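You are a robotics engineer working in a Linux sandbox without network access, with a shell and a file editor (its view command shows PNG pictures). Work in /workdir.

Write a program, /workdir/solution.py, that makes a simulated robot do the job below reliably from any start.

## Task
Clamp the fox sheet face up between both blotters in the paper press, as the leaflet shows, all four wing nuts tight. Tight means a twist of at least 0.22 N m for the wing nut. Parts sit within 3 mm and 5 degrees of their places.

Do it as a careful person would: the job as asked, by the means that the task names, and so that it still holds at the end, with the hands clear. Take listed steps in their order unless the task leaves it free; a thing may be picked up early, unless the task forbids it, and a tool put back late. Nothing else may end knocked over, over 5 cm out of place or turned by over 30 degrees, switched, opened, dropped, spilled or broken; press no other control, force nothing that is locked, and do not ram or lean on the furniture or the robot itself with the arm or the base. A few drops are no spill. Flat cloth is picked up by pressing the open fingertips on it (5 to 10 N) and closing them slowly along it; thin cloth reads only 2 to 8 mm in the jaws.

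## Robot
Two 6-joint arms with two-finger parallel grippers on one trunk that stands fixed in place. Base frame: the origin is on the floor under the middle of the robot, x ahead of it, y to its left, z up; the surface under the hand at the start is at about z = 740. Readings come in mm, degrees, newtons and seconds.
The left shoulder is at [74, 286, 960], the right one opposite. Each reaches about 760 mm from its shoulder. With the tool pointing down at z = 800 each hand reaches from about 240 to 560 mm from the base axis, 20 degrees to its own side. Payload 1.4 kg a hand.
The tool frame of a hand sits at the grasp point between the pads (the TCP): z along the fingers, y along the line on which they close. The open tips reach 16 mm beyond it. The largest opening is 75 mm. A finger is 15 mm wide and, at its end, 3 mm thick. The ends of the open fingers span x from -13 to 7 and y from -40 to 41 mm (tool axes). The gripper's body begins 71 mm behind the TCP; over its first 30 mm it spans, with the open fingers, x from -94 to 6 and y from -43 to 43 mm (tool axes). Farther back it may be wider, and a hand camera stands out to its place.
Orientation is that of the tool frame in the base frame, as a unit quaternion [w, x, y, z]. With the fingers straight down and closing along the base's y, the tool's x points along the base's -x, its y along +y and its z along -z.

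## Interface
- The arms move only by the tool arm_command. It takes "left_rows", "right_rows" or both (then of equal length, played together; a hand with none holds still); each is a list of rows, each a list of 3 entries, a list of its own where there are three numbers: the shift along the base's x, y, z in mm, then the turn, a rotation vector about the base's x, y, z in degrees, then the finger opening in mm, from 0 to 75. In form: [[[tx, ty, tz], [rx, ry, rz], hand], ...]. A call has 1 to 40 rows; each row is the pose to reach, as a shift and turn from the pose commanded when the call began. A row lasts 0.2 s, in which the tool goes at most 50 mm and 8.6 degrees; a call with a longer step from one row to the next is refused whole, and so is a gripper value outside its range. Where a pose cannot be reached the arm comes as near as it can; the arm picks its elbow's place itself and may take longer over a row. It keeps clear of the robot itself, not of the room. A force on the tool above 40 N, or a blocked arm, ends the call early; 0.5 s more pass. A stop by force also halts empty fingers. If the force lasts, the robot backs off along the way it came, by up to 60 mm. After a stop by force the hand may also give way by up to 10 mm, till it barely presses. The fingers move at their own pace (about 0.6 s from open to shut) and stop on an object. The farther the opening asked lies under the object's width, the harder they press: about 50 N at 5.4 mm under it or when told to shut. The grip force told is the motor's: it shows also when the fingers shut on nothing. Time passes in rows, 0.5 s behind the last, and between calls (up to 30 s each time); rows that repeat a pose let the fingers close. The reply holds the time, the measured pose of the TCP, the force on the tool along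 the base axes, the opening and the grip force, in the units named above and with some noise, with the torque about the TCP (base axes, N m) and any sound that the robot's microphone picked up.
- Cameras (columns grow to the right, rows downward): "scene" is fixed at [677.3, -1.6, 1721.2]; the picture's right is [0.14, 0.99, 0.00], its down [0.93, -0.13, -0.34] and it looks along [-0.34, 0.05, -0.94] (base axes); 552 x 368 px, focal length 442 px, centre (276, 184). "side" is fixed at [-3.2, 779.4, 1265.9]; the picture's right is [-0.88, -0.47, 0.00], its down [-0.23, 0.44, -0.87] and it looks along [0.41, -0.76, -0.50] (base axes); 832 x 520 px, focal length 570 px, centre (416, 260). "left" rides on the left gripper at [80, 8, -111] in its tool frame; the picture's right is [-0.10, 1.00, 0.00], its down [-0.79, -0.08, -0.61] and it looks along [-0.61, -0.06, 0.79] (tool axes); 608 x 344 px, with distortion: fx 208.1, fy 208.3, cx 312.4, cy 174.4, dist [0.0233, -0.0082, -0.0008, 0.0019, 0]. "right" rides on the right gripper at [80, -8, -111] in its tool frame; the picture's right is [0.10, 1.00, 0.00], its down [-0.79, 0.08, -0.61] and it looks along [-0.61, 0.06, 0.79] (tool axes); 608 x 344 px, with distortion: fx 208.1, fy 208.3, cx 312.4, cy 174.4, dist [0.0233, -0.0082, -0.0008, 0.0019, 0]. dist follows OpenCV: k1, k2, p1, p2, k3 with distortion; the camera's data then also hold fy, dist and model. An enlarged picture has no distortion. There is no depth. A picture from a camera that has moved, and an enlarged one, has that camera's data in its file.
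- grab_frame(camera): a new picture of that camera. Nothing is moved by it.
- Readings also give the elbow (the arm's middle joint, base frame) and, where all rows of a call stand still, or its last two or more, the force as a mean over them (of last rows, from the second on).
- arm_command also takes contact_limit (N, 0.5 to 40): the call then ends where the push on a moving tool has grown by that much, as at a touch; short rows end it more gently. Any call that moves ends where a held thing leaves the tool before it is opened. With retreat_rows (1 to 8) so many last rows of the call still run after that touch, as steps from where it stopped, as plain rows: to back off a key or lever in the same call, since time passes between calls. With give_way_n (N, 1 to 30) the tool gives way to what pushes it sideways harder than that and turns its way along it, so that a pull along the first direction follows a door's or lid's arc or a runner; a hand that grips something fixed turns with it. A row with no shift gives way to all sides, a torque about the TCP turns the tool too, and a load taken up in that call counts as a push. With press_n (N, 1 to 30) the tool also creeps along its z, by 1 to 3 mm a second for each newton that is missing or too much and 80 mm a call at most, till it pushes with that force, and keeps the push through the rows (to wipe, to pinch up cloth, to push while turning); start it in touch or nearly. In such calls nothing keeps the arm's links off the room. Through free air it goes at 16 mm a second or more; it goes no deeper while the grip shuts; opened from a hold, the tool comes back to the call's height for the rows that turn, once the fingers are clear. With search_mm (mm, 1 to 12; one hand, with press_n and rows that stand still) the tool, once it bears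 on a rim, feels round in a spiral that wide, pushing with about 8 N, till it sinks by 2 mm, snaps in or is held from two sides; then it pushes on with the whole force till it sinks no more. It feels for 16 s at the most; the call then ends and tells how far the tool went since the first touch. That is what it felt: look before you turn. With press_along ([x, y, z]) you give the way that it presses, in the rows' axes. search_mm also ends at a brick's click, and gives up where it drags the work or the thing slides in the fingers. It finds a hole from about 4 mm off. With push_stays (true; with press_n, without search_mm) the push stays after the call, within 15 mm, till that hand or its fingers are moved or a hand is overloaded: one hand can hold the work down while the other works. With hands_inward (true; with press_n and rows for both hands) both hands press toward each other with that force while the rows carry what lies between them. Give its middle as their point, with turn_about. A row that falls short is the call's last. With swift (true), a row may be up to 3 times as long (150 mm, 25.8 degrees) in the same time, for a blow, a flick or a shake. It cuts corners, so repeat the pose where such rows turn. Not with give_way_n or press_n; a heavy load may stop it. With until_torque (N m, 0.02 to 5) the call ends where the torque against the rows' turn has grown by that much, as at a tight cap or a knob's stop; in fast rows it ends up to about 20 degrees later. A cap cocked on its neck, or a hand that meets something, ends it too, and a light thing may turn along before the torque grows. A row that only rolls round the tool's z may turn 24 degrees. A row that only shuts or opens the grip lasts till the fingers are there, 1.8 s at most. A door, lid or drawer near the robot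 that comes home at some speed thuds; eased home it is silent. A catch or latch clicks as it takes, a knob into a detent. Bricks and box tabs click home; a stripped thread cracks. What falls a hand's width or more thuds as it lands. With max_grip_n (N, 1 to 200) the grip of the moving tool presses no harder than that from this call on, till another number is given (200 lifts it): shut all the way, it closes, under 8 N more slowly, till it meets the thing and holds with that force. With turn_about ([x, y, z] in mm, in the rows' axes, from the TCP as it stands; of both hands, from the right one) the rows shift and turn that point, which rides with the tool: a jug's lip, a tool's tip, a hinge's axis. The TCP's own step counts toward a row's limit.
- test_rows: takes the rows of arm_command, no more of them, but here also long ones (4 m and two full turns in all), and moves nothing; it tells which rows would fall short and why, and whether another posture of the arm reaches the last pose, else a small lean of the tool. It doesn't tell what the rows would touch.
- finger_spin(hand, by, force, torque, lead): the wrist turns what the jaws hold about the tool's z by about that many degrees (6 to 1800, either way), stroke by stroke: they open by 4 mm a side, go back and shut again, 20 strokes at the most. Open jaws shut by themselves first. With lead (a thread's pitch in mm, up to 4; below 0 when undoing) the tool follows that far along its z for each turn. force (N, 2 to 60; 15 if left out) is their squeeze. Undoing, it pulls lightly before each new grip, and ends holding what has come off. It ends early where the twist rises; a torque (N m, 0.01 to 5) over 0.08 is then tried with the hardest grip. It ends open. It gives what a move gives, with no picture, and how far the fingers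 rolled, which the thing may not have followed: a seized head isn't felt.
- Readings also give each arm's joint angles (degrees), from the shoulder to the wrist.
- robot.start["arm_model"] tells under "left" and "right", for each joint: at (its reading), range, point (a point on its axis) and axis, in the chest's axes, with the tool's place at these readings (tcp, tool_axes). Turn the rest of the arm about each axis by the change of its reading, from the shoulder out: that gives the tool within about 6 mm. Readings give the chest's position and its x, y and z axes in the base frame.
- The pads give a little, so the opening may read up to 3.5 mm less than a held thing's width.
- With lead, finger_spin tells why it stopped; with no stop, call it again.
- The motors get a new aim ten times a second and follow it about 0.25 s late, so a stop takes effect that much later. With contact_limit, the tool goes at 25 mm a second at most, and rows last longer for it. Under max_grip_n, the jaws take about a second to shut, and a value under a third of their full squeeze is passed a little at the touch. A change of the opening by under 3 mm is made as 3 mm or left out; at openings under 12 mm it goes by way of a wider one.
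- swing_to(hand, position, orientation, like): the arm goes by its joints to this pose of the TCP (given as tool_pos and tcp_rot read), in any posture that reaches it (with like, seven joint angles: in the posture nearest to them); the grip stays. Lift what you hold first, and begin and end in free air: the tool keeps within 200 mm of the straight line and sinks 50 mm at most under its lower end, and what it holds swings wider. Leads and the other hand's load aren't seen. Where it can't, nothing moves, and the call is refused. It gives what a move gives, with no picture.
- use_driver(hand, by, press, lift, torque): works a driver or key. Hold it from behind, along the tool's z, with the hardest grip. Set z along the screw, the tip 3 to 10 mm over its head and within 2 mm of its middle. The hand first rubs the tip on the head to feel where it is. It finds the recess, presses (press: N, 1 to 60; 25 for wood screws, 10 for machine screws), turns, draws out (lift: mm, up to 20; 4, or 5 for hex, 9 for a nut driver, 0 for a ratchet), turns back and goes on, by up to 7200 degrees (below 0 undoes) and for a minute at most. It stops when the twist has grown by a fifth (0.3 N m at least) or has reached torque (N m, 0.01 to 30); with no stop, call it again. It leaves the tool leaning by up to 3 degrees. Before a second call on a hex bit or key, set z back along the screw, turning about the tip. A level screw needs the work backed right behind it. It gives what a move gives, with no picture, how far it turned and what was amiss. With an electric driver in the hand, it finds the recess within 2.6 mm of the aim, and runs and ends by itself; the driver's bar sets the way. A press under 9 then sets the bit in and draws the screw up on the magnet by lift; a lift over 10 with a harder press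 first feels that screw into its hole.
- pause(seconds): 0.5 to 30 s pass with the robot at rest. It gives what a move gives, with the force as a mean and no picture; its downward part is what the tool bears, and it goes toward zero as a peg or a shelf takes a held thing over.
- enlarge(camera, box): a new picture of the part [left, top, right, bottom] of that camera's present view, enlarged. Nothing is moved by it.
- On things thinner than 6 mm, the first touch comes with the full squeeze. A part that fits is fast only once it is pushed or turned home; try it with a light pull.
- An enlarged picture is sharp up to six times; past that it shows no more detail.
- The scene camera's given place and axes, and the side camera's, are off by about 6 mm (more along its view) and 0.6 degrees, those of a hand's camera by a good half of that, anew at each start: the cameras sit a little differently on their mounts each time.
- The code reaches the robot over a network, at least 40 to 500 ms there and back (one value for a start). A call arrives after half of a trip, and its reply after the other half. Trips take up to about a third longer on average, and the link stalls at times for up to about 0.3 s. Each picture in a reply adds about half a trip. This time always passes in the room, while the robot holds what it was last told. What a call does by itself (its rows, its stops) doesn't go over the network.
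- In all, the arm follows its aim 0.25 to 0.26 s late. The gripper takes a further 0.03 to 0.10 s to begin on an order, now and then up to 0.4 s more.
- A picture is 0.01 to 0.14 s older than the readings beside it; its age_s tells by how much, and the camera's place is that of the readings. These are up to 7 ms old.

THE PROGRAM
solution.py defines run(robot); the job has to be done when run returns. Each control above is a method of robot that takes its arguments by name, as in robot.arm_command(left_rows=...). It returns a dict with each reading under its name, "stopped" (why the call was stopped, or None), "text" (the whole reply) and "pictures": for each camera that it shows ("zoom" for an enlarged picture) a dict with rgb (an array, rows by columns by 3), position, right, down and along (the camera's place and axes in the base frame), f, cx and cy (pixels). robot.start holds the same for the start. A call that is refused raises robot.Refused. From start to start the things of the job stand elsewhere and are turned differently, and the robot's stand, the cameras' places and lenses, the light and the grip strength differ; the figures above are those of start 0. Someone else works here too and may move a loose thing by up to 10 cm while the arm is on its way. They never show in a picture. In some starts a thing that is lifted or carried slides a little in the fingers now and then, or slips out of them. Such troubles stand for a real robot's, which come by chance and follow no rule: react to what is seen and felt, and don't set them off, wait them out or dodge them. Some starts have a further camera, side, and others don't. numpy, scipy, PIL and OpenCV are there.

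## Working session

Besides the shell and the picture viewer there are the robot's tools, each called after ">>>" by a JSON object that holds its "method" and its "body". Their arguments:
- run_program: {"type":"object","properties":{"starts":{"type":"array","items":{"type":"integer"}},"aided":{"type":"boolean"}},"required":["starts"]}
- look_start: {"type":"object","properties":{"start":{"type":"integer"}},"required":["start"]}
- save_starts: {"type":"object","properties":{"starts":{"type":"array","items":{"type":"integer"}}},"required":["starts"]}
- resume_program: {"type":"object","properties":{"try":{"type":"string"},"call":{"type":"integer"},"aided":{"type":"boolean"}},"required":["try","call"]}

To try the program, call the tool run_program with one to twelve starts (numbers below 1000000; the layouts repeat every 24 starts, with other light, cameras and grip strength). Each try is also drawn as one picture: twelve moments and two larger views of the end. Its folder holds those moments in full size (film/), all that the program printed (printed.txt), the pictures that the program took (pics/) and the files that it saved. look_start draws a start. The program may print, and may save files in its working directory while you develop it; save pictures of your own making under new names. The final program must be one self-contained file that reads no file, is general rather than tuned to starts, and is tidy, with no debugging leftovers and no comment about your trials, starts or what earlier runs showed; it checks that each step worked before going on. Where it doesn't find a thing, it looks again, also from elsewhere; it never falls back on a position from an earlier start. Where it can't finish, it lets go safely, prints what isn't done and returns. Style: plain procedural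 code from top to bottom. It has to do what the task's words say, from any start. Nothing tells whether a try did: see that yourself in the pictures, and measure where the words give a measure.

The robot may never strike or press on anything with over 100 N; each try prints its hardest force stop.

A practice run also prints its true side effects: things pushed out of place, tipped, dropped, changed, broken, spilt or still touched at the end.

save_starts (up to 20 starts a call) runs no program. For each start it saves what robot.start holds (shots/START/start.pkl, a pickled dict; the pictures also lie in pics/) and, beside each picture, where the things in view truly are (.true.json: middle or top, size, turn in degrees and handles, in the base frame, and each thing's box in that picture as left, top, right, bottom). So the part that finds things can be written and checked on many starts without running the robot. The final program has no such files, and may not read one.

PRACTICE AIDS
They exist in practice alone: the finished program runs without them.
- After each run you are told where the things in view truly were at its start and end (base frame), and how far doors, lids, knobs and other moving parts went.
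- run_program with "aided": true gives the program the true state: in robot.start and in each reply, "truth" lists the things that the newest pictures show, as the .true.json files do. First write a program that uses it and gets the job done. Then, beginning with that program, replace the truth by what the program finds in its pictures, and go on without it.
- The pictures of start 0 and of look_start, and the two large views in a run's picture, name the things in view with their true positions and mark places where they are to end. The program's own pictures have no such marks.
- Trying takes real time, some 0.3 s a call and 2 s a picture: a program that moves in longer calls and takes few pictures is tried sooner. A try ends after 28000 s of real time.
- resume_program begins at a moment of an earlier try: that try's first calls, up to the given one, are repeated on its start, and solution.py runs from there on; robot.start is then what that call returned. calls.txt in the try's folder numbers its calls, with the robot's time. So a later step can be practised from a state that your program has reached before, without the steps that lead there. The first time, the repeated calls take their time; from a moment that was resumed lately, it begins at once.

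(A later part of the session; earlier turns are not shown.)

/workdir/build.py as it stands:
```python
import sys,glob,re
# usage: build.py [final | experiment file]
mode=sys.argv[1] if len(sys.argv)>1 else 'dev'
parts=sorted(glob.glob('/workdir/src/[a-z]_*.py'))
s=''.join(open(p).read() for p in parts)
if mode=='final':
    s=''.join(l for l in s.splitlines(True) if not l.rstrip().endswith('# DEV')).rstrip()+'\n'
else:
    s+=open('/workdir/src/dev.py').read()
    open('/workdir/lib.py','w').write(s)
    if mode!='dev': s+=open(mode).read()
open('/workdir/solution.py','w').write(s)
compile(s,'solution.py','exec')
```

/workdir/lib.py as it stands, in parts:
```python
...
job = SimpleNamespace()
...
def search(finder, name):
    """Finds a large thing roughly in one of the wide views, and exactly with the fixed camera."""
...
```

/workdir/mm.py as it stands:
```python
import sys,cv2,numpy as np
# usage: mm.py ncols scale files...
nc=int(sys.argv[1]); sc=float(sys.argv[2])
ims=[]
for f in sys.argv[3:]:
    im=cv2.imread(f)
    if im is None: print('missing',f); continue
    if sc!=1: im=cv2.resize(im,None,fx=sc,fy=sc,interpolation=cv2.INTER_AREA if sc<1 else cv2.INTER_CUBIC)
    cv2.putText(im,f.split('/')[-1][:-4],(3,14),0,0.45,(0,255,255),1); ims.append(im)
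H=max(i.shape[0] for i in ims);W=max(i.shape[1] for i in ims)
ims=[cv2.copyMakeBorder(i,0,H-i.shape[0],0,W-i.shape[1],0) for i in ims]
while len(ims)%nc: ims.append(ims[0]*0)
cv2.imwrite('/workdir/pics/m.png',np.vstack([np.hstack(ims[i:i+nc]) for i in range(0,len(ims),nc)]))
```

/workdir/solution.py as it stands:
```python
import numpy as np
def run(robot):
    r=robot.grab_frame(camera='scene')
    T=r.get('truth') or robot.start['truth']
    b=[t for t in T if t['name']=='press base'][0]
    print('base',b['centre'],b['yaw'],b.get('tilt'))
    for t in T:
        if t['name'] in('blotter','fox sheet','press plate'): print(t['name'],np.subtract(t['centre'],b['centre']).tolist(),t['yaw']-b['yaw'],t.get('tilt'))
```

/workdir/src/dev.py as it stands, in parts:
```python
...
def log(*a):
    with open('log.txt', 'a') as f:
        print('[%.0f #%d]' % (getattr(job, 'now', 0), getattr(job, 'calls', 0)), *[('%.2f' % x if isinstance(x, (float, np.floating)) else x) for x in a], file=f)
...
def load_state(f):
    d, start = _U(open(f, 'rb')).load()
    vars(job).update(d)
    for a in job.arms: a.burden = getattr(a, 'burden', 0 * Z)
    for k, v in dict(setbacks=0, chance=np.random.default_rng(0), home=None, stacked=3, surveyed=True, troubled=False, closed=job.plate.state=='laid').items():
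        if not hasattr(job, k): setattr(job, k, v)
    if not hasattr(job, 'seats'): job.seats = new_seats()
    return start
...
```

>>> {"method": "resume_program", "body": {"try": "065_start128", "call": 235, "aided": true}}

```text
start 128: the program ran to its end; ended at 322 s after 1 calls; force stops 0; side effects: none; picture: runs/067_start128/film.png
truly, at the start (base frame, mm): press base middle [558.0, 200.0, 776.0], turned -90.0 degrees; blotter middle [583.0, -58.0, 815.0], turned 90.0 degrees; fox sheet middle [583.0, -11.0, 805.0], turned -90.0 degrees; blotter middle [583.0, -108.0, 815.0], turned 90.0 degrees; press plate middle [573.0, 455.0, 767.0], turned -90.0 degrees; spacer washer middle [413.0, 586.0, 752.0], turned -165.0 degrees; spacer washer middle [395.0, 281.0, 752.0], turned 165.0 degrees; spacer washer middle [489.0, 329.0, 752.0], turned 115.0 degrees; spacer washer middle [382.0, 440.0, 752.0], turned 9.0 degrees; wing nut middle [405.0, 55.0, 756.0], turned 138.0 degrees; wing nut middle [412.0, -34.0, 756.0], turned 92.0 degrees; wing nut middle [426.0, -84.0, 758.0], turned -170.0 degrees; wing nut middle [426.0, -146.0, 758.0], turned -155.0 degrees; press drawing board middle [538.0, 200.0, 744.0], turned -90.0 degrees; folded shirt middle [503.0, -545.0, 771.0], turned -89.0 degrees; folded shirt middle [513.0, -541.0, 750.0], turned -91.0 degrees
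truly, at the end (base frame, mm): press base middle [558.0, 200.0, 776.0], turned -90.0 degrees; blotter middle [558.0, 200.0, 771.0], turned -90.0 degrees; blotter middle [558.0, 199.0, 774.0], turned -91.0 degrees; press plate middle [573.0, 455.0, 767.0], turned -90.0 degrees; spacer washer middle [413.0, 586.0, 752.0], turned -165.0 degrees; spacer washer middle [395.0, 281.0, 752.0], turned 165.0 degrees; spacer washer middle [489.0, 329.0, 752.0], turned 115.0 degrees; spacer washer middle [382.0, 440.0, 752.0], turned 9.0 degrees; wing nut middle [407.0, 54.0, 756.0], turned 138.0 degrees; wing nut middle [412.0, -36.0, 756.0], turned 92.0 degrees; wing nut middle [426.0, -84.0, 758.0], turned -170.0 degrees; wing nut middle [426.0, -146.0, 758.0], turned -155.0 degrees
base [558.0, 200.0, 776.0] -90.0 0
blotter [0.0, 0.0, -5.0] 0.0 0
blotter [0.0, -1.0, -2.0] -1.0 0
press plate [15.0, 255.0, -9.0] 0.0 0
```

>>> {"method": "resume_program", "body": {"try": "065_start128", "call": 269, "aided": true}}

```text
start 128: the program ran to its end; ended at 378 s after 1 calls; force stops 0; side effects: none; picture: runs/068_start128/film.png
truly, at the start (base frame, mm): press base middle [558.0, 200.0, 776.0], turned -90.0 degrees; blotter middle [583.0, -58.0, 815.0], turned 90.0 degrees; fox sheet middle [583.0, -11.0, 805.0], turned -90.0 degrees; blotter middle [583.0, -108.0, 815.0], turned 90.0 degrees; press plate middle [573.0, 455.0, 767.0], turned -90.0 degrees; spacer washer middle [413.0, 586.0, 752.0], turned -165.0 degrees; spacer washer middle [395.0, 281.0, 752.0], turned 165.0 degrees; spacer washer middle [489.0, 329.0, 752.0], turned 115.0 degrees; spacer washer middle [382.0, 440.0, 752.0], turned 9.0 degrees; wing nut middle [405.0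, 55.0, 756.0], turned 138.0 degrees; wing nut middle [412.0, -34.0, 756.0], turned 92.0 degrees; wing nut middle [426.0, -84.0, 758.0], turned -170.0 degrees; wing nut middle [426.0, -146.0, 758.0], turned -155.0 degrees; press drawing board middle [538.0, 200.0, 744.0], turned -90.0 degrees; folded shirt middle [503.0, -545.0, 771.0], turned -89.0 degrees; folded shirt middle [513.0, -541.0, 750.0], turned -91.0 degrees
truly, at the end (base frame, mm): press base middle [558.0, 200.0, 776.0], turned -90.0 degrees; blotter middle [558.0, 200.0, 771.0], turned -90.0 degrees; blotter middle [560.0, 200.0, 774.0], turned -91.0 degrees; press plate middle [559.0, 199.0, 794.0], turned -90.0 degrees; spacer washer middle [413.0, 586.0, 752.0], turned -165.0 degrees; spacer washer middle [395.0, 281.0, 752.0], turned 165.0 degrees; spacer washer middle [489.0, 329.0, 752.0], turned 115.0 degrees; spacer washer middle [382.0, 440.0, 752.0], turned 9.0 degrees; wing nut middle [407.0, 54.0, 756.0], turned 138.0 degrees; wing nut middle [412.0, -36.0, 756.0], turned 92.0 degrees; wing nut middle [426.0, -84.0, 758.0], turned -170.0 degrees; wing nut middle [426.0, -146.0, 758.0], turned -155.0 degrees
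base [558.0, 200.0, 776.0] -90.0 0
blotter [0.0, 0.0, -5.0] 0.0 0
blotter [2.0, 0.0, -2.0] -1.0 0
press plate [1.0, -1.0, 18.0] 0.0 0
```

>>> {"method": "resume_program", "body": {"try": "065_start128", "call": 202, "aided": true}}

```text
start 128: the program ran to its end; ended at 272 s after 1 calls; force stops 0; side effects: press blotter2 is still touched; picture: runs/069_start128/film.png
truly, at the start (base frame, mm): press base middle [558.0, 200.0, 776.0], turned -90.0 degrees; blotter middle [583.0, -58.0, 815.0], turned 90.0 degrees; fox sheet middle [583.0, -11.0, 805.0], turned -90.0 degrees; blotter middle [583.0, -108.0, 815.0], turned 90.0 degrees; press plate middle [573.0, 455.0, 767.0], turned -90.0 degrees; spacer washer middle [413.0, 586.0, 752.0], turned -165.0 degrees; spacer washer middle [395.0, 281.0, 752.0], turned 165.0 degrees; spacer washer middle [489.0, 329.0, 752.0], turned 115.0 degrees; spacer washer middle [382.0, 440.0, 752.0], turned 9.0 degrees; wing nut middle [405.0, 55.0, 756.0], turned 138.0 degrees; wing nut middle [412.0, -34.0, 756.0], turned 92.0 degrees; wing nut middle [426.0, -84.0, 758.0], turned -170.0 degrees; wing nut middle [426.0, -146.0, 758.0], turned -155.0 degrees; press drawing board middle [538.0, 200.0, 744.0], turned -90.0 degrees; folded shirt middle [503.0, -545.0, 771.0], turned -89.0 degrees; folded shirt middle [513.0, -541.0, 750.0], turned -91.0 degrees
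truly, at the end (base frame, mm): press base middle [558.0, 200.0, 776.0], turned -90.0 degrees; blotter middle [558.0, 200.0, 771.0], turned -90.0 degrees; fox sheet middle [557.0, 200.0, 772.0], turned -90.0 degrees; blotter middle [556.0, 207.0, 820.0], turned -90.0 degrees; press plate middle [573.0, 455.0, 767.0], turned -90.0 degrees; spacer washer middle [413.0, 586.0, 752.0], turned -165.0 degrees; spacer washer middle [395.0, 281.0, 752.0], turned 165.0 degrees; spacer washer middle [489.0, 329.0, 752.0], turned 115.0 degrees; spacer washer middle [382.0, 440.0, 752.0], turned 9.0 degrees; wing nut middle [407.0, 54.0, 756.0], turned 138.0 degrees; wing nut middle [412.0, -36.0, 756.0], turned 92.0 degrees; wing nut middle [426.0, -84.0, 758.0], turned -170.0 degrees; wing nut middle [426.0, -146.0, 758.0], turned -155.0 degrees; press drawing board middle [538.0, 200.0, 744.0], turned -90.0 degrees; sheet holder middle [583.0, -61.0, 762.0], turned -90.0 degrees; leaflet middle [835.0, 196.0, 873.0], turned -91.0 degrees
base [558.0, 200.0, 776.0] -90.0 0
blotter [0.0, 0.0, -5.0] 0.0 0
fox sheet [-1.0, 0.0, -4.0] 0.0 0
blotter [-2.0, 7.0, 44.0] 0.0 37
press plate [15.0, 255.0, -9.0] 0.0 0
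```

```bash
cd /workdir && P=runs/065_start128/pics; python3 mm.py 3 0.8 $P/{211,213,226,228,233,234}_zoom.png
```

```text
(no output)
```

View /workdir/pics/m.png

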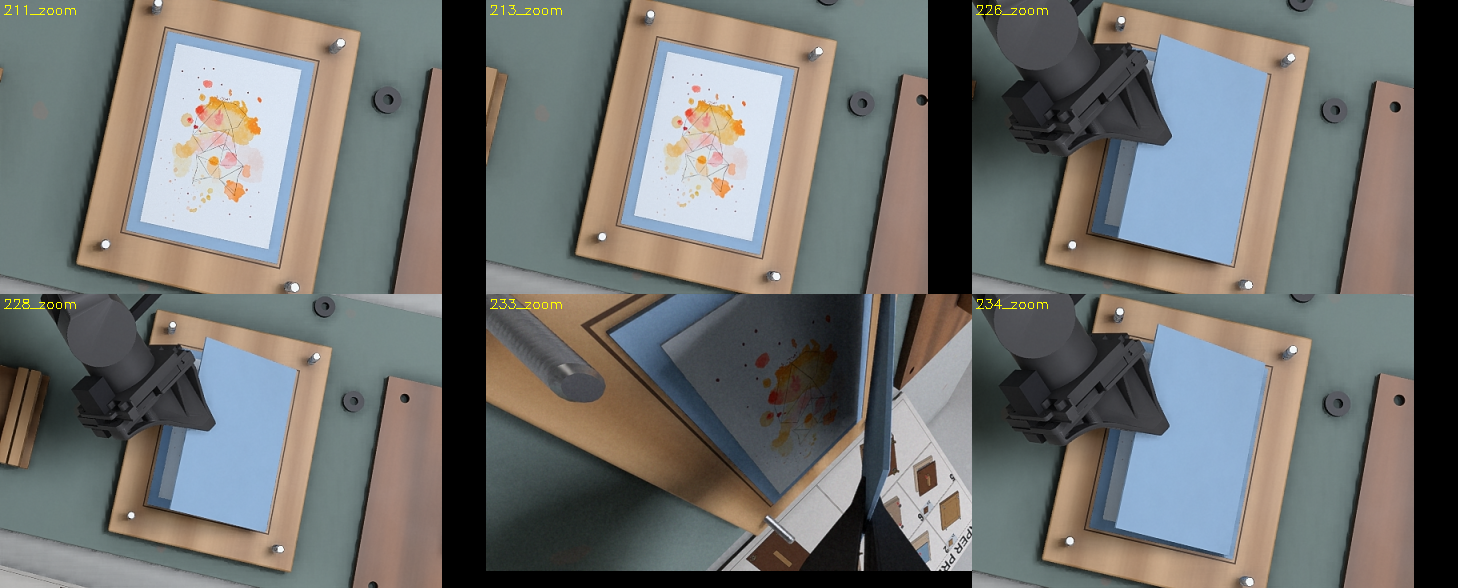

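```bash
cd /workdir && cat > peek.py <<'EOF'
import numpy as np
def run(robot):
    s=robot.start
    print({k:s[k] for k in s if k.startswith('right') and k[6:] in('tool_pos','tcp_rot','wrist_force','finger_gap')})
    for cam in ('right','side','scene'):
        try: r=robot.grab_frame(camera=cam)
        except Exception as e: continue
        for t in r.get('truth',[]):
            if t['name'] in('blotter','fox sheet') and cam=='right': print(cam,t['name'],t['centre'],t['yaw'],t.get('tilt'))
    r=robot.enlarge(camera='right',box=[150,60,470,300])
EOF
cp peek.py solution.py
```

```text
(no output)
```

>>> {"method": "resume_program", "body": {"try": "065_start128", "call": 204, "aided": true}}

```text
start 128: the program ran to its end; ended at 275 s after 4 calls; force stops 0; side effects: press blotter2 is still touched; picture: runs/070_start128/film.png
truly, at the start (base frame, mm): press base middle [558.0, 200.0, 776.0], turned -90.0 degrees; blotter middle [583.0, -58.0, 815.0], turned 90.0 degrees; fox sheet middle [583.0, -11.0, 805.0], turned -90.0 degrees; blotter middle [583.0, -108.0, 815.0], turned 90.0 degrees; press plate middle [573.0, 455.0, 767.0], turned -90.0 degrees; spacer washer middle [413.0, 586.0, 752.0], turned -165.0 degrees; spacer washer middle [395.0, 281.0, 752.0], turned 165.0 degrees; spacer washer middle [489.0, 329.0, 752.0], turned 115.0 degrees; spacer washer middle [382.0, 440.0, 752.0], turned 9.0 degrees; wing nut middle [405.0, 55.0, 756.0], turned 138.0 degrees; wing nut middle [412.0, -34.0, 756.0], turned 92.0 degrees; wing nut middle [426.0, -84.0, 758.0], turned -170.0 degrees; wing nut middle [426.0, -146.0, 758.0], turned -155.0 degrees; press drawing board middle [538.0, 200.0, 744.0], turned -90.0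 degrees; folded shirt middle [503.0, -545.0, 771.0], turned -89.0 degrees; folded shirt middle [513.0, -541.0, 750.0], turned -91.0 degrees
truly, at the end (base frame, mm): press base middle [558.0, 200.0, 776.0], turned -90.0 degrees; blotter middle [558.0, 200.0, 771.0], turned -90.0 degrees; fox sheet middle [559.0, 206.0, 772.0], turned -88.0 degrees; blotter middle [559.0, 202.0, 805.0], turned -90.0 degrees; press plate middle [573.0, 455.0, 767.0], turned -90.0 degrees; spacer washer middle [413.0, 586.0, 752.0], turned -165.0 degrees; spacer washer middle [395.0, 281.0, 752.0], turned 165.0 degrees; spacer washer middle [489.0, 329.0, 752.0], turned 115.0 degrees; spacer washer middle [382.0, 440.0, 752.0], turned 9.0 degrees; wing nut middle [407.0, 54.0, 756.0], turned 138.0 degrees; wing nut middle [412.0, -36.0, 756.0], turned 92.0 degrees; wing nut middle [426.0, -84.0, 758.0], turned -170.0 degrees; wing nut middle [426.0, -146.0, 758.0], turned -155.0 degrees; press drawing board middle [538.0, 200.0, 744.0], turned -90.0 degrees; sheet holder middle [583.0, -61.0, 762.0], turned -90.0 degrees; leaflet middle [835.0, 196.0, 873.0], turned -91.0 degrees
{'right_tool_pos': [551.2, 166.9, 848.5], 'right_tcp_rot': [0.254, 0.148, 0.856, 0.426], 'right_wrist_force': [-0.3, -1.1, 0.2], 'right_finger_gap': 41.6}
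right blotter [558.0, 200.0, 771.0] -90.0 0
right fox sheet [559.0, 206.0, 772.0] -88.0 0
right blotter [559.0, 202.0, 806.0] -90.0 31
```

>>> {"method": "resume_program", "body": {"try": "065_start128", "call": 205, "aided": true}}

```text
start 128: the program ran to its end; ended at 277 s after 4 calls; force stops 0; side effects: press blotter2 is still touched; picture: runs/071_start128/film.png
truly, at the start (base frame, mm): press base middle [558.0, 200.0, 776.0], turned -90.0 degrees; blotter middle [583.0, -58.0, 815.0], turned 90.0 degrees; fox sheet middle [583.0, -11.0, 805.0], turned -90.0 degrees; blotter middle [583.0, -108.0, 815.0], turned 90.0 degrees; press plate middle [573.0, 455.0, 767.0], turned -90.0 degrees; spacer washer middle [413.0, 586.0, 752.0], turned -165.0 degrees; spacer washer middle [395.0, 281.0, 752.0], turned 165.0 degrees; spacer washer middle [489.0, 329.0, 752.0], turned 115.0 degrees; spacer washer middle [382.0, 440.0, 752.0], turned 9.0 degrees; wing nut middle [405.0, 55.0, 756.0], turned 138.0 degrees; wing nut middle [412.0, -34.0, 756.0], turned 92.0 degrees; wing nut middle [426.0, -84.0, 758.0], turned -170.0 degrees; wing nut middle [426.0, -146.0, 758.0], turned -155.0 degrees; press drawing board middle [538.0, 200.0, 744.0], turned -90.0 degrees; folded shirt middle [503.0, -545.0, 771.0], turned -89.0 degrees; folded shirt middle [513.0, -541.0, 750.0], turned -91.0 degrees
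truly, at the end (base frame, mm): press base middle [558.0, 200.0, 776.0], turned -90.0 degrees; blotter middle [558.0, 200.0, 771.0], turned -90.0 degrees; fox sheet middle [559.0, 206.0, 772.0], turned -88.0 degrees; blotter middle [559.0, 196.0, 790.0], turned -90.0 degrees; press plate middle [573.0, 455.0, 767.0], turned -90.0 degrees; spacer washer middle [413.0, 586.0, 752.0], turned -165.0 degrees; spacer washer middle [395.0, 281.0, 752.0], turned 165.0 degrees; spacer washer middle [489.0, 329.0, 752.0], turned 115.0 degrees; spacer washer middle [382.0, 440.0, 752.0], turned 9.0 degrees; wing nut middle [407.0, 54.0, 756.0], turned 138.0 degrees; wing nut middle [412.0, -36.0, 756.0], turned 92.0 degrees; wing nut middle [426.0, -84.0, 758.0], turned -170.0 degrees; wing nut middle [426.0, -146.0, 758.0], turned -155.0 degrees; press drawing board middle [538.0, 200.0, 744.0], turned -90.0 degrees; sheet holder middle [583.0, -61.0, 762.0], turned -90.0 degrees; leaflet middle [835.0, 196.0, 873.0], turned -91.0 degrees
{'right_tool_pos': [553.8, 148.7, 821.4], 'right_tcp_rot': [0.253, 0.151, 0.855, 0.427], 'right_wrist_force': [0.6, 1.2, -0.1], 'right_finger_gap': 41.6}
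right blotter [558.0, 200.0, 771.0] -90.0 0
right fox sheet [559.0, 206.0, 772.0] -88.0 0
right blotter [559.0, 196.0, 791.0] -90.0 16
```

>>> {"method": "resume_program", "body": {"try": "065_start128", "call": 206, "aided": true}}

```text
start 128: the program ran to its end; ended at 278 s after 4 calls; force stops 0; side effects: press blotter2 is still touched; picture: runs/072_start128/film.png
truly, at the start (base frame, mm): press base middle [558.0, 200.0, 776.0], turned -90.0 degrees; blotter middle [583.0, -58.0, 815.0], turned 90.0 degrees; fox sheet middle [583.0, -11.0, 805.0], turned -90.0 degrees; blotter middle [583.0, -108.0, 815.0], turned 90.0 degrees; press plate middle [573.0, 455.0, 767.0], turned -90.0 degrees; spacer washer middle [413.0, 586.0, 752.0], turned -165.0 degrees; spacer washer middle [395.0, 281.0, 752.0], turned 165.0 degrees; spacer washer middle [489.0, 329.0, 752.0], turned 115.0 degrees; spacer washer middle [382.0, 440.0, 752.0], turned 9.0 degrees; wing nut middle [405.0, 55.0, 756.0], turned 138.0 degrees; wing nut middle [412.0, -34.0, 756.0], turned 92.0 degrees; wing nut middle [426.0, -84.0, 758.0], turned -170.0 degrees; wing nut middle [426.0, -146.0, 758.0], turned -155.0 degrees; press drawing board middle [538.0, 200.0, 744.0], turned -90.0 degrees; folded shirt middle [503.0, -545.0, 771.0], turned -89.0 degrees; folded shirt middle [513.0, -541.0, 750.0], turned -91.0 degrees
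truly, at the end (base frame, mm): press base middle [558.0, 200.0, 776.0], turned -90.0 degrees; blotter middle [558.0, 200.0, 771.0], turned -90.0 degrees; fox sheet middle [559.0, 206.0, 772.0], turned -88.0 degrees; blotter middle [559.0, 194.0, 781.0], turned -90.0 degrees; press plate middle [573.0, 455.0, 767.0], turned -90.0 degrees; spacer washer middle [413.0, 586.0, 752.0], turned -165.0 degrees; spacer washer middle [395.0, 281.0, 752.0], turned 165.0 degrees; spacer washer middle [489.0, 329.0, 752.0], turned 115.0 degrees; spacer washer middle [382.0, 440.0, 752.0], turned 9.0 degrees; wing nut middle [407.0, 54.0, 756.0], turned 138.0 degrees; wing nut middle [412.0, -36.0, 756.0], turned 92.0 degrees; wing nut middle [426.0, -84.0, 758.0], turned -170.0 degrees; wing nut middle [426.0, -146.0, 758.0], turned -155.0 degrees; press drawing board middle [538.0, 200.0, 744.0], turned -90.0 degrees; sheet holder middle [583.0, -61.0, 762.0], turned -90.0 degrees; leaflet middle [835.0, 196.0, 873.0], turned -91.0 degrees
{'right_tool_pos': [553.8, 147.8, 819.9], 'right_tcp_rot': [0.251, 0.15, 0.856, 0.427], 'right_wrist_force': [0.1, -0.4, 0.3], 'right_finger_gap': 74.5}
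right blotter [558.0, 200.0, 771.0] -90.0 0
right fox sheet [559.0, 206.0, 772.0] -88.0 0
right blotter [559.0, 194.0, 781.0] -90.0 6
```

>>> {"method": "resume_program", "body": {"try": "065_start128", "call": 203, "aided": true}}

```text
start 128: the program ran to its end; ended at 274 s after 4 calls; force stops 0; side effects: press blotter2 is still touched; picture: runs/073_start128/film.png
truly, at the start (base frame, mm): press base middle [558.0, 200.0, 776.0], turned -90.0 degrees; blotter middle [583.0, -58.0, 815.0], turned 90.0 degrees; fox sheet middle [583.0, -11.0, 805.0], turned -90.0 degrees; blotter middle [583.0, -108.0, 815.0], turned 90.0 degrees; press plate middle [573.0, 455.0, 767.0], turned -90.0 degrees; spacer washer middle [413.0, 586.0, 752.0], turned -165.0 degrees; spacer washer middle [395.0, 281.0, 752.0], turned 165.0 degrees; spacer washer middle [489.0, 329.0, 752.0], turned 115.0 degrees; spacer washer middle [382.0, 440.0, 752.0], turned 9.0 degrees; wing nut middle [405.0, 55.0, 756.0], turned 138.0 degrees; wing nut middle [412.0, -34.0, 756.0], turned 92.0 degrees; wing nut middle [426.0, -84.0, 758.0], turned -170.0 degrees; wing nut middle [426.0, -146.0, 758.0], turned -155.0 degrees; press drawing board middle [538.0, 200.0, 744.0], turned -90.0 degrees; folded shirt middle [503.0, -545.0, 771.0], turned -89.0 degrees; folded shirt middle [513.0, -541.0, 750.0], turned -91.0 degrees
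truly, at the end (base frame, mm): press base middle [558.0, 200.0, 776.0], turned -90.0 degrees; blotter middle [558.0, 200.0, 771.0], turned -90.0 degrees; fox sheet middle [557.0, 200.0, 772.0], turned -90.0 degrees; blotter middle [559.0, 206.0, 817.0], turned -90.0 degrees; press plate middle [573.0, 455.0, 767.0], turned -90.0 degrees; spacer washer middle [413.0, 586.0, 752.0], turned -165.0 degrees; spacer washer middle [395.0, 281.0, 752.0], turned 165.0 degrees; spacer washer middle [489.0, 329.0, 752.0], turned 115.0 degrees; spacer washer middle [382.0, 440.0, 752.0], turned 9.0 degrees; wing nut middle [407.0, 54.0, 756.0], turned 138.0 degrees; wing nut middle [412.0, -36.0, 756.0], turned 92.0 degrees; wing nut middle [426.0, -84.0, 758.0], turned -170.0 degrees; wing nut middle [426.0, -146.0, 758.0], turned -155.0 degrees; press drawing board middle [538.0, 200.0, 744.0], turned -90.0 degrees; sheet holder middle [583.0, -61.0, 762.0], turned -90.0 degrees; leaflet middle [835.0, 196.0, 873.0], turned -91.0 degrees
{'right_tool_pos': [550.7, 166.5, 848.9], 'right_tcp_rot': [0.253, 0.15, 0.856, 0.426], 'right_wrist_force': [-2.0, -1.2, 0.1], 'right_finger_gap': 1.0}
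right blotter [558.0, 200.0, 771.0] -90.0 0
right fox sheet [557.0, 200.0, 772.0] -90.0 0
right blotter [559.0, 206.0, 817.0] -90.0 39
```

```bash
cd /workdir && P=runs/065_start128/pics; python3 mm.py 2 1.3 $P/{226,234}_zoom.png
```

```text
(no output)
```

View /workdir/pics/m.png

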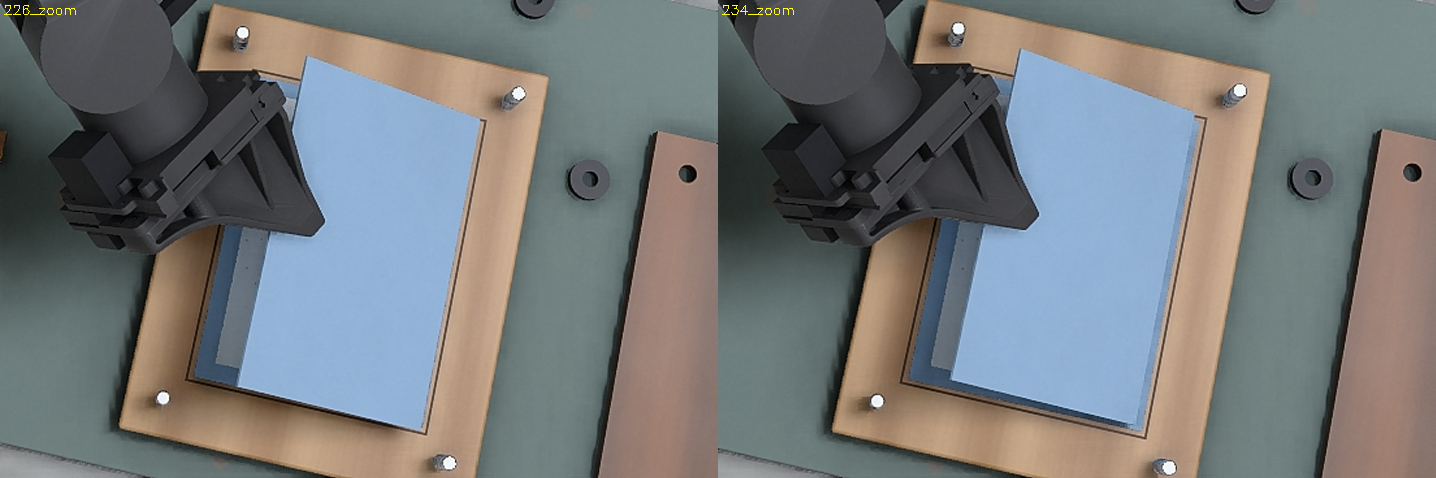

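```bash
cd /workdir && python3 build.py && cat > t50.py <<'EOF'
import re,glob,sys
for d in sorted(glob.glob('runs/06[14]_start*')+sum([glob.glob('runs/%s_start*'%a) for a in sys.argv[1:]],[]),key=lambda s:int(s.split('start')[1])):
    L=open(d+'/log.txt').read().splitlines()
    try: i=[k for k,l in enumerate(L) if 'snapshot laid2' in l][0]
    except: continue
    j=max(k for k in range(i) if 'PLAN' in L[k])
    s=d.split('start')[1]+' '+' '.join(L[j].split()[3:5])
    for l in L[j:i]:
        if '_held' in l: s+=' | '+l.split()[2][:3]+' '+re.sub(r'\s+',' ',l.split('_held')[1])
    for l in L[i:]:
        if '_laid 2' in l: s+=' => '+re.search(r'\[[^\]]*\]',l.split('_laid')[1])[0]; break
    print(s)
EOF
python3 t50.py; sed -n 262,280p runs/064_start111/log.txt | cut -c1-200
```

```text
96 right 36 | 092  [ 1.09 -0.02 0. -0.01 0.12 0.54] 0.97 | 095  [-0.51 -0.28 0. 0.02 0.18 -0.05] 0.98 => [-1.5   2.21 -0.36]
97 right 36 | 058  [ 1.67 2.66 -0. -0.84 0.01 0.74] 1.00 | 061  [-0.01 -0.04 -0. 0.05 -0.04 0.15] 1.00 => [ 1.45 -2.22  0.36]
98 right 36 | 090  [ 2.97 0.83 -0. 0.15 0.97 0.55] 0.97 | 093  [ 0.01 -0.01 0. -0.28 -0.09 0.21] 0.97 => [ 1.26 -3.19  1.04]
99 right 36 | 055  [-3.06 2.86 -0. 0.23 0.24 0.33] 0.99 | 058  [-0.54 0.16 -0. 0.05 -0.13 0.06] 0.99 => [-2.28 -4.8  -0.87]
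100 right 36 | 089  [-3.67 4.72 -0. -0.35 0.57 0.78] 0.97 | 092  [ 0.11 -1.09 -0. 0.14 -0.11 -0.01] 0.94 => [-0.08 -2.66 -0.78]
101 right 36 | 244  [ 0.13 4.19 -4.78 0.5 -0.06 0.22] 0.51 | 245  [-10.49 4.57 -0.01 0.12 0.42 0.04] 1.00 | 248  [ 1.09 -1.2 -0. -0.25 0.07 -0.04] 0.96 => [-1.76 11.73  0.98]
102 right 36 | 075  [ 3.04 0.65 -0. -0.28 0.22 0.11] 0.92 | 078  [-0.55 0.25 -0. 0.19 -0.04 0.18] 0.99 => [-0.1  -1.32  0.71]
103 right 36 | 055  [-2.32 0.85 -0. -0.12 0.63 0.35] 0.79 | 058  [-0.53 0.14 -0. -0.25 -0.01 0.11] 0.96 => [-0.74  4.56  1.31]
104 right 36 | 073  [-1.89 1.76 0. 1.59 0.26 0.36] 0.76 | 076  [-1.7 0.67 0. 0.73 0.54 0.08] 0.76 => [-0.63  7.97 -0.96]
105 right 36 | 051  [ 1.17 1.68 -0. -0.6 -0.03 0.38] 0.82 | 054  [ 0.83 -0.36 -0. 0.04 -0.16 0.03] 0.96 => [ 0.54 -2.37  0.71]
106 right 36 | 063  [ 2.27 2.28 -0. -0.54 0.26 0.68] 0.92 | 066  [ 0.26 0.21 -0. 0.2 -0.05 -0.06] 1.00 => [ 1.85 -3.65  0.42]
107 right 36 | 059  [ 2.26 3.21 -0. -0.17 0.22 0.39] 1.00 | 062  [ 0.14 -0.44 -0. 0.03 -0.12 0.04] 0.98 => [-0.63 -2.6   1.02]
108 right 36 | 069  [1.09 1.84 0. 0.88 0.59 0.95] 1.00 | 072  [-0.33 -0.29 -0. -0.99 0.91 -0.71] 0.98 => [1.39 3.58 1.58]
109 right 36 | 082  [-3.63 3.09 -0. -0.74 -0.24 0.05] 0.97 | 085  [ 0.41 2.87 -0. 0.72 -0.7 0.08] 0.92 => [-2.61 -0.91 -1.22]
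110 right 36 | 067  [ 0.53 -0.55 -0. 0.06 0.6 -0.37] 0.76 | 070  [ 0.2 0.16 -0. -0.4 -0.13 0.11] 1.00 => [ 1.09  4.05 -0.09]
111 right 36 | 125  [-5.83 6.03 0. -2.26 -0.12 -1.39] 0.70 | 128  [-2.62 4.42 0. -0.49 -0.06 0.28] 0.55 | 129  [-2.41 4.53 -0.06 -1.14 -0.29 -0.35] 0.64 => [ -4.72 -19.1   -0.93]
112 right 36 | 047  [-1.34 6.57 -0. -0.28 0.77 0.48] 0.99 | 050  [ 0.63 -0.55 -0. 0.03 -0.47 0.01] 1.00 => [1.76 2.18 1.53]
113 right 36 | 077  [-2.21 -4.64 0. 0.69 0.2 0.26] 1.00 | 080  [-0.12 -0.04 -0. 0.4 -0.23 0.19] 0.99 => [-3.3   2.48 -1.49]
114 right 36 | 094  [-0.38 5.31 -0. 0.12 0.55 -0.97] 0.93 | 097  [-0.13 0.65 -0. 0. -0.12 0.13] 1.00 => [1.2  2.22 0.69]
115 right 36 | 042  [-0.19 -0.75 -0. -0.03 0.39 0.33] 0.78 | 045  [-0.72 3.16 -0. 0.4 0.59 -0.19] 0.82 => [ 0.17 -3.51  0.51]
116 right 36 | 069  [-1.33 -1. -0. -0.47 0.31 0.1 ] 0.84 | 072  [ 0.04 0.31 -0. -0.33 0.12 -0.2 ] 0.98 => [-0.    2.47  0.71]
117 right 36 | 082  [-2.38 1.01 -0. -0.51 0.21 0.2 ] 0.96 | 085  [ 0.04 0.42 -0. 0.46 0.12 -0.22] 0.93 => [-0.02  3.32  0.69]
118 right 36 | 066  [-0.23 2.66 -0. -0.28 0.78 0.4 ] 1.00 | 069  [ 1.11 -0.43 0. 0.14 -0.39 -0.08] 0.90 => [-1.5   3.01 -0.6 ]
119 right 36 | 073  [-2.33 3.45 -0. -0.34 0.26 0.45] 1.00 | 076  [0.08 1.53 0. 2.65 0.1 0.28] 0.98 => [ 0.22 -6.4  -0.42]
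[453 #331] 122_laid 1 [-0.05  0.9  -2.4 ] 0.97 120
[453 #333] 123_laid 0 [ 0.64  0.77 -2.18] 0.99 120
[456 #334] regain right False [ 0.07  1.04 -1.62  0.3   0.13 -0.06]
[460 #336] 124_sheet [-8.61 -2.56 -1.22  1.42 -0.07  0.35] 0.91
[466 #339] gap 1.10 2.00
[468 #340] PLAN right 36 [-0.2  -0.98  0.  ]
[468 #341] regain right False [-0.32 -0.15 -0.17 -0.13  0.11 -0.01]
[472 #343] 125_held [-5.83  6.03  0.   -2.26 -0.12 -1.39] 0.70
[472 #344] 126_base [ 0.33  0.19 -0.   -0.    0.    0.02] 0.85
[474 #346] 127_drift [-5.89 -5.12  5.04] [-0.33 -0.71 -0.04] 0.78
[474 #347] 128_held [-2.62  4.42  0.   -0.49 -0.06  0.28] 0.55
[474 #348] 129_held [-2.41  4.53 -0.06 -1.14 -0.29 -0.35] 0.64
[481 #349] touch [ 0.76 -0.43 -2.42 -0.44 -0.28 -0.37] [-0.5  0.3  0.5]
[485 #352] ease [-0.6   0.17 -1.68 -0.2   0.31 -0.19] 3.32
[491 #355] regain right False [-0.14  0.67 -1.78 -0.09  0.1   0.03]
[496 #356] snapshot laid2
[496 #357] 130_base [-0.79  0.21  0.    0.   -0.    0.03] 0.77
[496 #358] rough [ -2.87 -18.95   0.  ]
[496 #358] 131_laid 2 [ -4.72 -19.1   -0.93] 0.53 120
```

```bash
cd /workdir && python3 mm.py 3 0.9 runs/064_start111/dbg/{125,128,129}_held.jpg runs/064_start119/dbg/076_held.jpg runs/064_start115/dbg/045_held.jpg runs/061_start104/dbg/076_held.jpg
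```

```text
(no output)
```

View /workdir/pics/m.png

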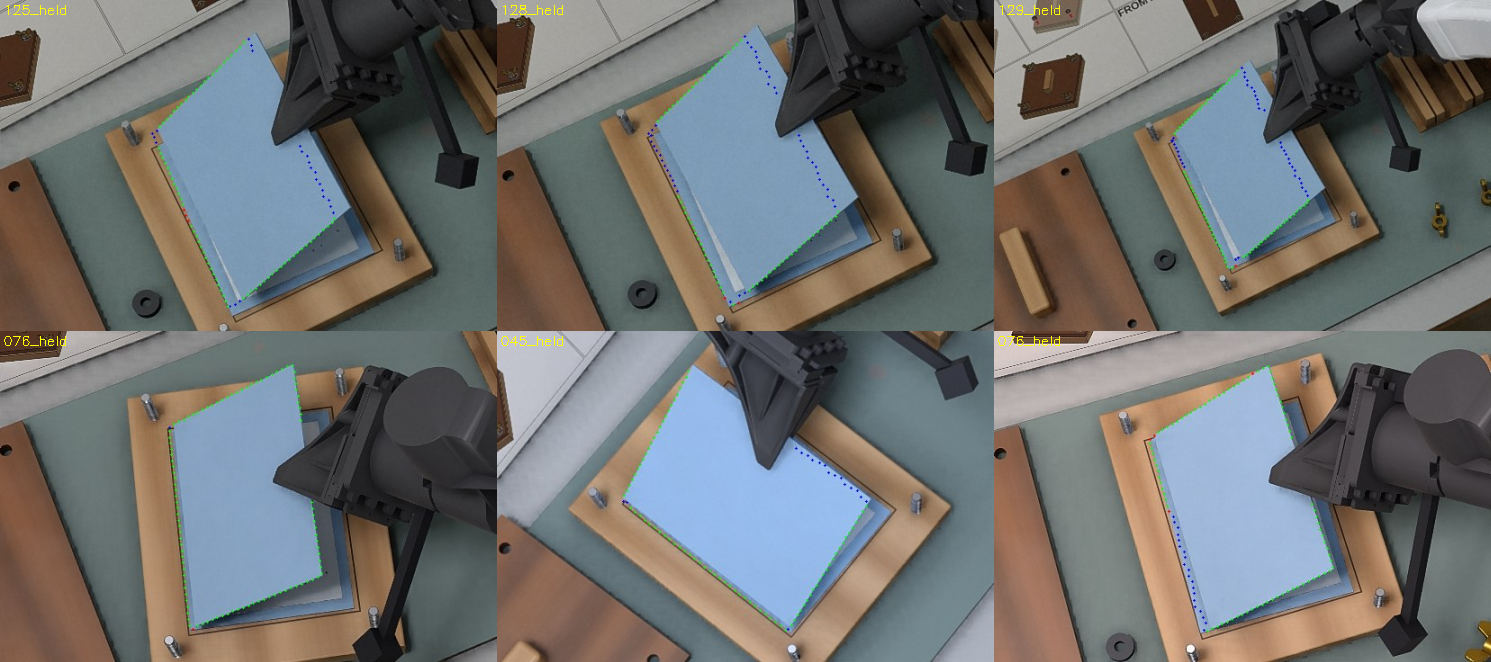

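```bash
cd /workdir && cat > t51.py <<'EOF'
from off import *
import re,glob,sys
for d in sorted(sum([glob.glob('runs/%s_start*'%a) for a in sys.argv[1:]],[]),key=lambda s:int(s.split('start')[1])):
    L=open(d+'/log.txt').read().splitlines()
    s=d.split('start')[1]
    for idx in range(3):
        try: i=[k for k,l in enumerate(L) if 'snapshot laid%d'%idx in l][0]
        except: continue
        load_state(d+'/state_laid%d.pkl'%idx)
        T=job.sheets[idx].T
        fwd=-T[:3,1]; 
        for l in L[i:]:
            if '_laid %d'%idx in l: o=np.array(re.search(r'\[([^\]]*)\]',l.split('_laid')[1])[1].split(),float); break
        w=job.base[:3,:3]@np.r_[o[:2],0]
        dr=[l for l in L[:i] if '_drift' in l][-1]; dr=np.array(re.search(r'\[([^\]]*)\]',l.split(']',1)[1] if 0 else dr.split('_drift')[1])[1].split(),float)
        t=[l for l in L[:i] if 'touch [' in l][-1]; t=np.array(re.search(r'\[([^\]]*)\]',t.split('touch')[1])[1].split(),float)
        n=sum('slide with' in l for l in L[i:next((k for k in range(i+1,len(L)) if 'snapshot' in L[k] and 'trouble' not in L[k]),len(L))])
        s+=' | %5.1f %5.1f %4.1f  dz %4.1f t %4.1f %4.1f n%d'%(w@fwd,np.cross(fwd,w)[2],o[2],dr[2],t[:3]@fwd,t[2],n)
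    print(s)
EOF
python3 t51.py 061 064
```

```text
96 |  30.5   0.6 -0.2  dz  0.7 t -0.7  1.3 n2 |   3.1  -0.1  0.9  dz  2.1 t  0.0  2.4 n1 |   2.2   1.5 -0.4  dz  2.0 t -1.3 -1.8 n1
97 |  -2.5  -0.1 -0.3  dz  2.2 t -0.6  1.6 n1 |  -0.4  -0.6 -0.4  dz  3.2 t  0.4  2.9 n0 |  -2.2  -1.5  0.4  dz  2.3 t -0.2  2.6 n2
98 |   1.2   3.9 -1.2  dz  3.5 t -1.4 -0.9 n2 |   3.7  -2.9  2.0  dz  2.9 t -0.2  0.2 n2 |  -3.2  -1.3  1.0  dz  1.9 t -0.4 -0.1 n1
99 |   0.3   0.1  0.4  dz  1.2 t -0.0  2.2 n0 |  -2.2   2.7 -0.9  dz  0.6 t -0.8  0.3 n1 |  -4.8   2.3 -0.9  dz  0.5 t  0.5  2.5 n1
100 |  54.2   1.1  0.8  dz -1.4 t -0.4  2.4 n2 |   0.1  -0.1 -0.1  dz  0.1 t  0.2  2.0 n0 |  -2.7   0.1 -0.8  dz  0.6 t -2.2 -0.4 n1
101 |   9.8   2.5 -0.9  dz  3.0 t -1.4  1.9 n10 |   2.5   2.0 -0.9  dz  2.1 t -1.2  0.2 n2 |  11.7   1.8  1.0  dz  1.7 t -0.8  2.4 n1
102 |  -3.1   0.7  0.5  dz  1.7 t -1.5 -0.7 n1 |  -1.4  -0.2 -0.9  dz  2.2 t -1.1  1.4 n1 |  -1.3   0.1  0.7  dz  2.5 t -0.2  0.6 n1
103 |   0.1   1.2 -0.1  dz  2.3 t -0.6  3.1 n0 |  -1.0   1.1 -0.5  dz  1.9 t  0.1  0.8 n1 |   4.6   0.7  1.3  dz  1.4 t -0.7 -0.3 n1
104 |   1.2   0.3 -1.7  dz -0.1 t -1.1  2.9 n1 |   1.0   1.6 -0.3  dz -4.3 t  0.1  3.9 n1 |   8.0   0.6 -1.0  dz -0.7 t  0.1  3.1 n1
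105 |   1.6  -0.7  0.1  dz  1.3 t -1.1  2.7 n1 |  -1.0   0.1 -0.8  dz -2.5 t  0.6  5.3 n0 |  -2.4  -0.5  0.7  dz  0.9 t -0.6  0.9 n1
106 |  -1.9   0.5  0.3  dz  2.1 t -0.8  0.2 n1 |  -1.3  -0.3 -0.4  dz  1.7 t  0.5  2.8 n1 |  -3.6  -1.9  0.4  dz  0.8 t -0.9  3.0 n4
107 |  -1.2  -1.4  0.8  dz  1.2 t -1.3  0.5 n1 |  -1.3   1.3 -0.1  dz  1.1 t  0.0  1.2 n1 |  -2.6   0.6  1.0  dz  1.0 t -0.7 -0.6 n1
108 |  -3.1   1.0  0.4  dz  0.7 t -2.5  0.7 n1 |   3.3  -0.3  1.1  dz  0.5 t -0.2  2.6 n1 |   3.6  -1.4  1.6  dz  0.7 t -1.5  3.1 n1
109 |  -0.5   1.8 -1.1  dz  0.9 t  0.0  3.0 n1 |   1.1   0.9  0.1  dz  0.7 t  0.6  3.4 n2 |  -0.9   2.6 -1.2  dz  1.5 t  0.6 -0.9 n1
110 |   2.1  -0.5  0.2  dz  0.1 t  0.6  5.4 n1 |   1.7  -1.4  0.0  dz  0.3 t -1.1  4.2 n1 |   4.0  -1.1 -0.1  dz  0.1 t  0.3  4.1 n1
111 |  -0.3   6.1 -1.9  dz  5.2 t -0.9 -2.6 n2 |  -0.0   5.2 -2.4  dz  5.2 t  0.2 -0.8 n3 | -19.1   4.7 -0.9  dz  5.0 t -0.4 -2.4 n15
112 |  -2.9   0.9  0.5  dz  1.9 t -0.8  0.4 n1 |  -0.3  -0.0 -0.5  dz  1.7 t -0.0  1.8 n0 |   2.2  -1.8  1.5  dz  2.0 t -1.1 -0.5 n1
113 |   1.1   1.9  0.4  dz -0.9 t -0.5  2.4 n1 |   1.3   0.3  0.2  dz -3.5 t -0.3  4.3 n1 |   2.5   3.3 -1.5  dz -8.1 t -0.6  2.9 n1
114 |  -1.8   1.3  0.5  dz  0.9 t -1.2  0.4 n2 |  -1.5  -0.0 -0.5  dz  0.8 t -0.5  1.9 n1 |   2.2  -1.2  0.7  dz  0.3 t  1.1  4.5 n1
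115 |   0.4   0.9 -0.4  dz  1.6 t -0.6  0.7 n0 |  -0.5   0.4 -0.6  dz -2.0 t -0.4  3.4 n0 |  -3.5  -0.2  0.5  dz  1.2 t  0.7  2.3 n1
116 |  -2.0   0.3  0.1  dz -0.2 t -0.2  1.5 n1 |   2.5  -0.3  0.3  dz -1.2 t  0.5  4.9 n1 |   2.5   0.0  0.7  dz -1.1 t -0.3  4.1 n1
117 |   0.0   3.8 -1.3  dz  0.0 t -0.7 -1.4 n2 |   1.1  -1.1 -0.3  dz  1.2 t  1.2  5.7 n1 |   3.3   0.0  0.7  dz  0.7 t -1.0  2.4 n1
118 |  -1.0  -2.7 -0.3  dz -0.4 t -0.3 -0.1 n1 |  -2.0   1.3 -0.8  dz  0.5 t -1.5  0.4 n1 |  -3.0  -1.5 -0.6  dz -0.8 t -2.0  0.7 n1
119 |   0.1   2.7 -0.4  dz  0.6 t -1.5  1.6 n1 |  -2.0   0.7  0.1  dz  0.6 t -0.3  1.9 n1 |   6.4   0.2 -0.4  dz  0.5 t -1.4  1.0 n1
```

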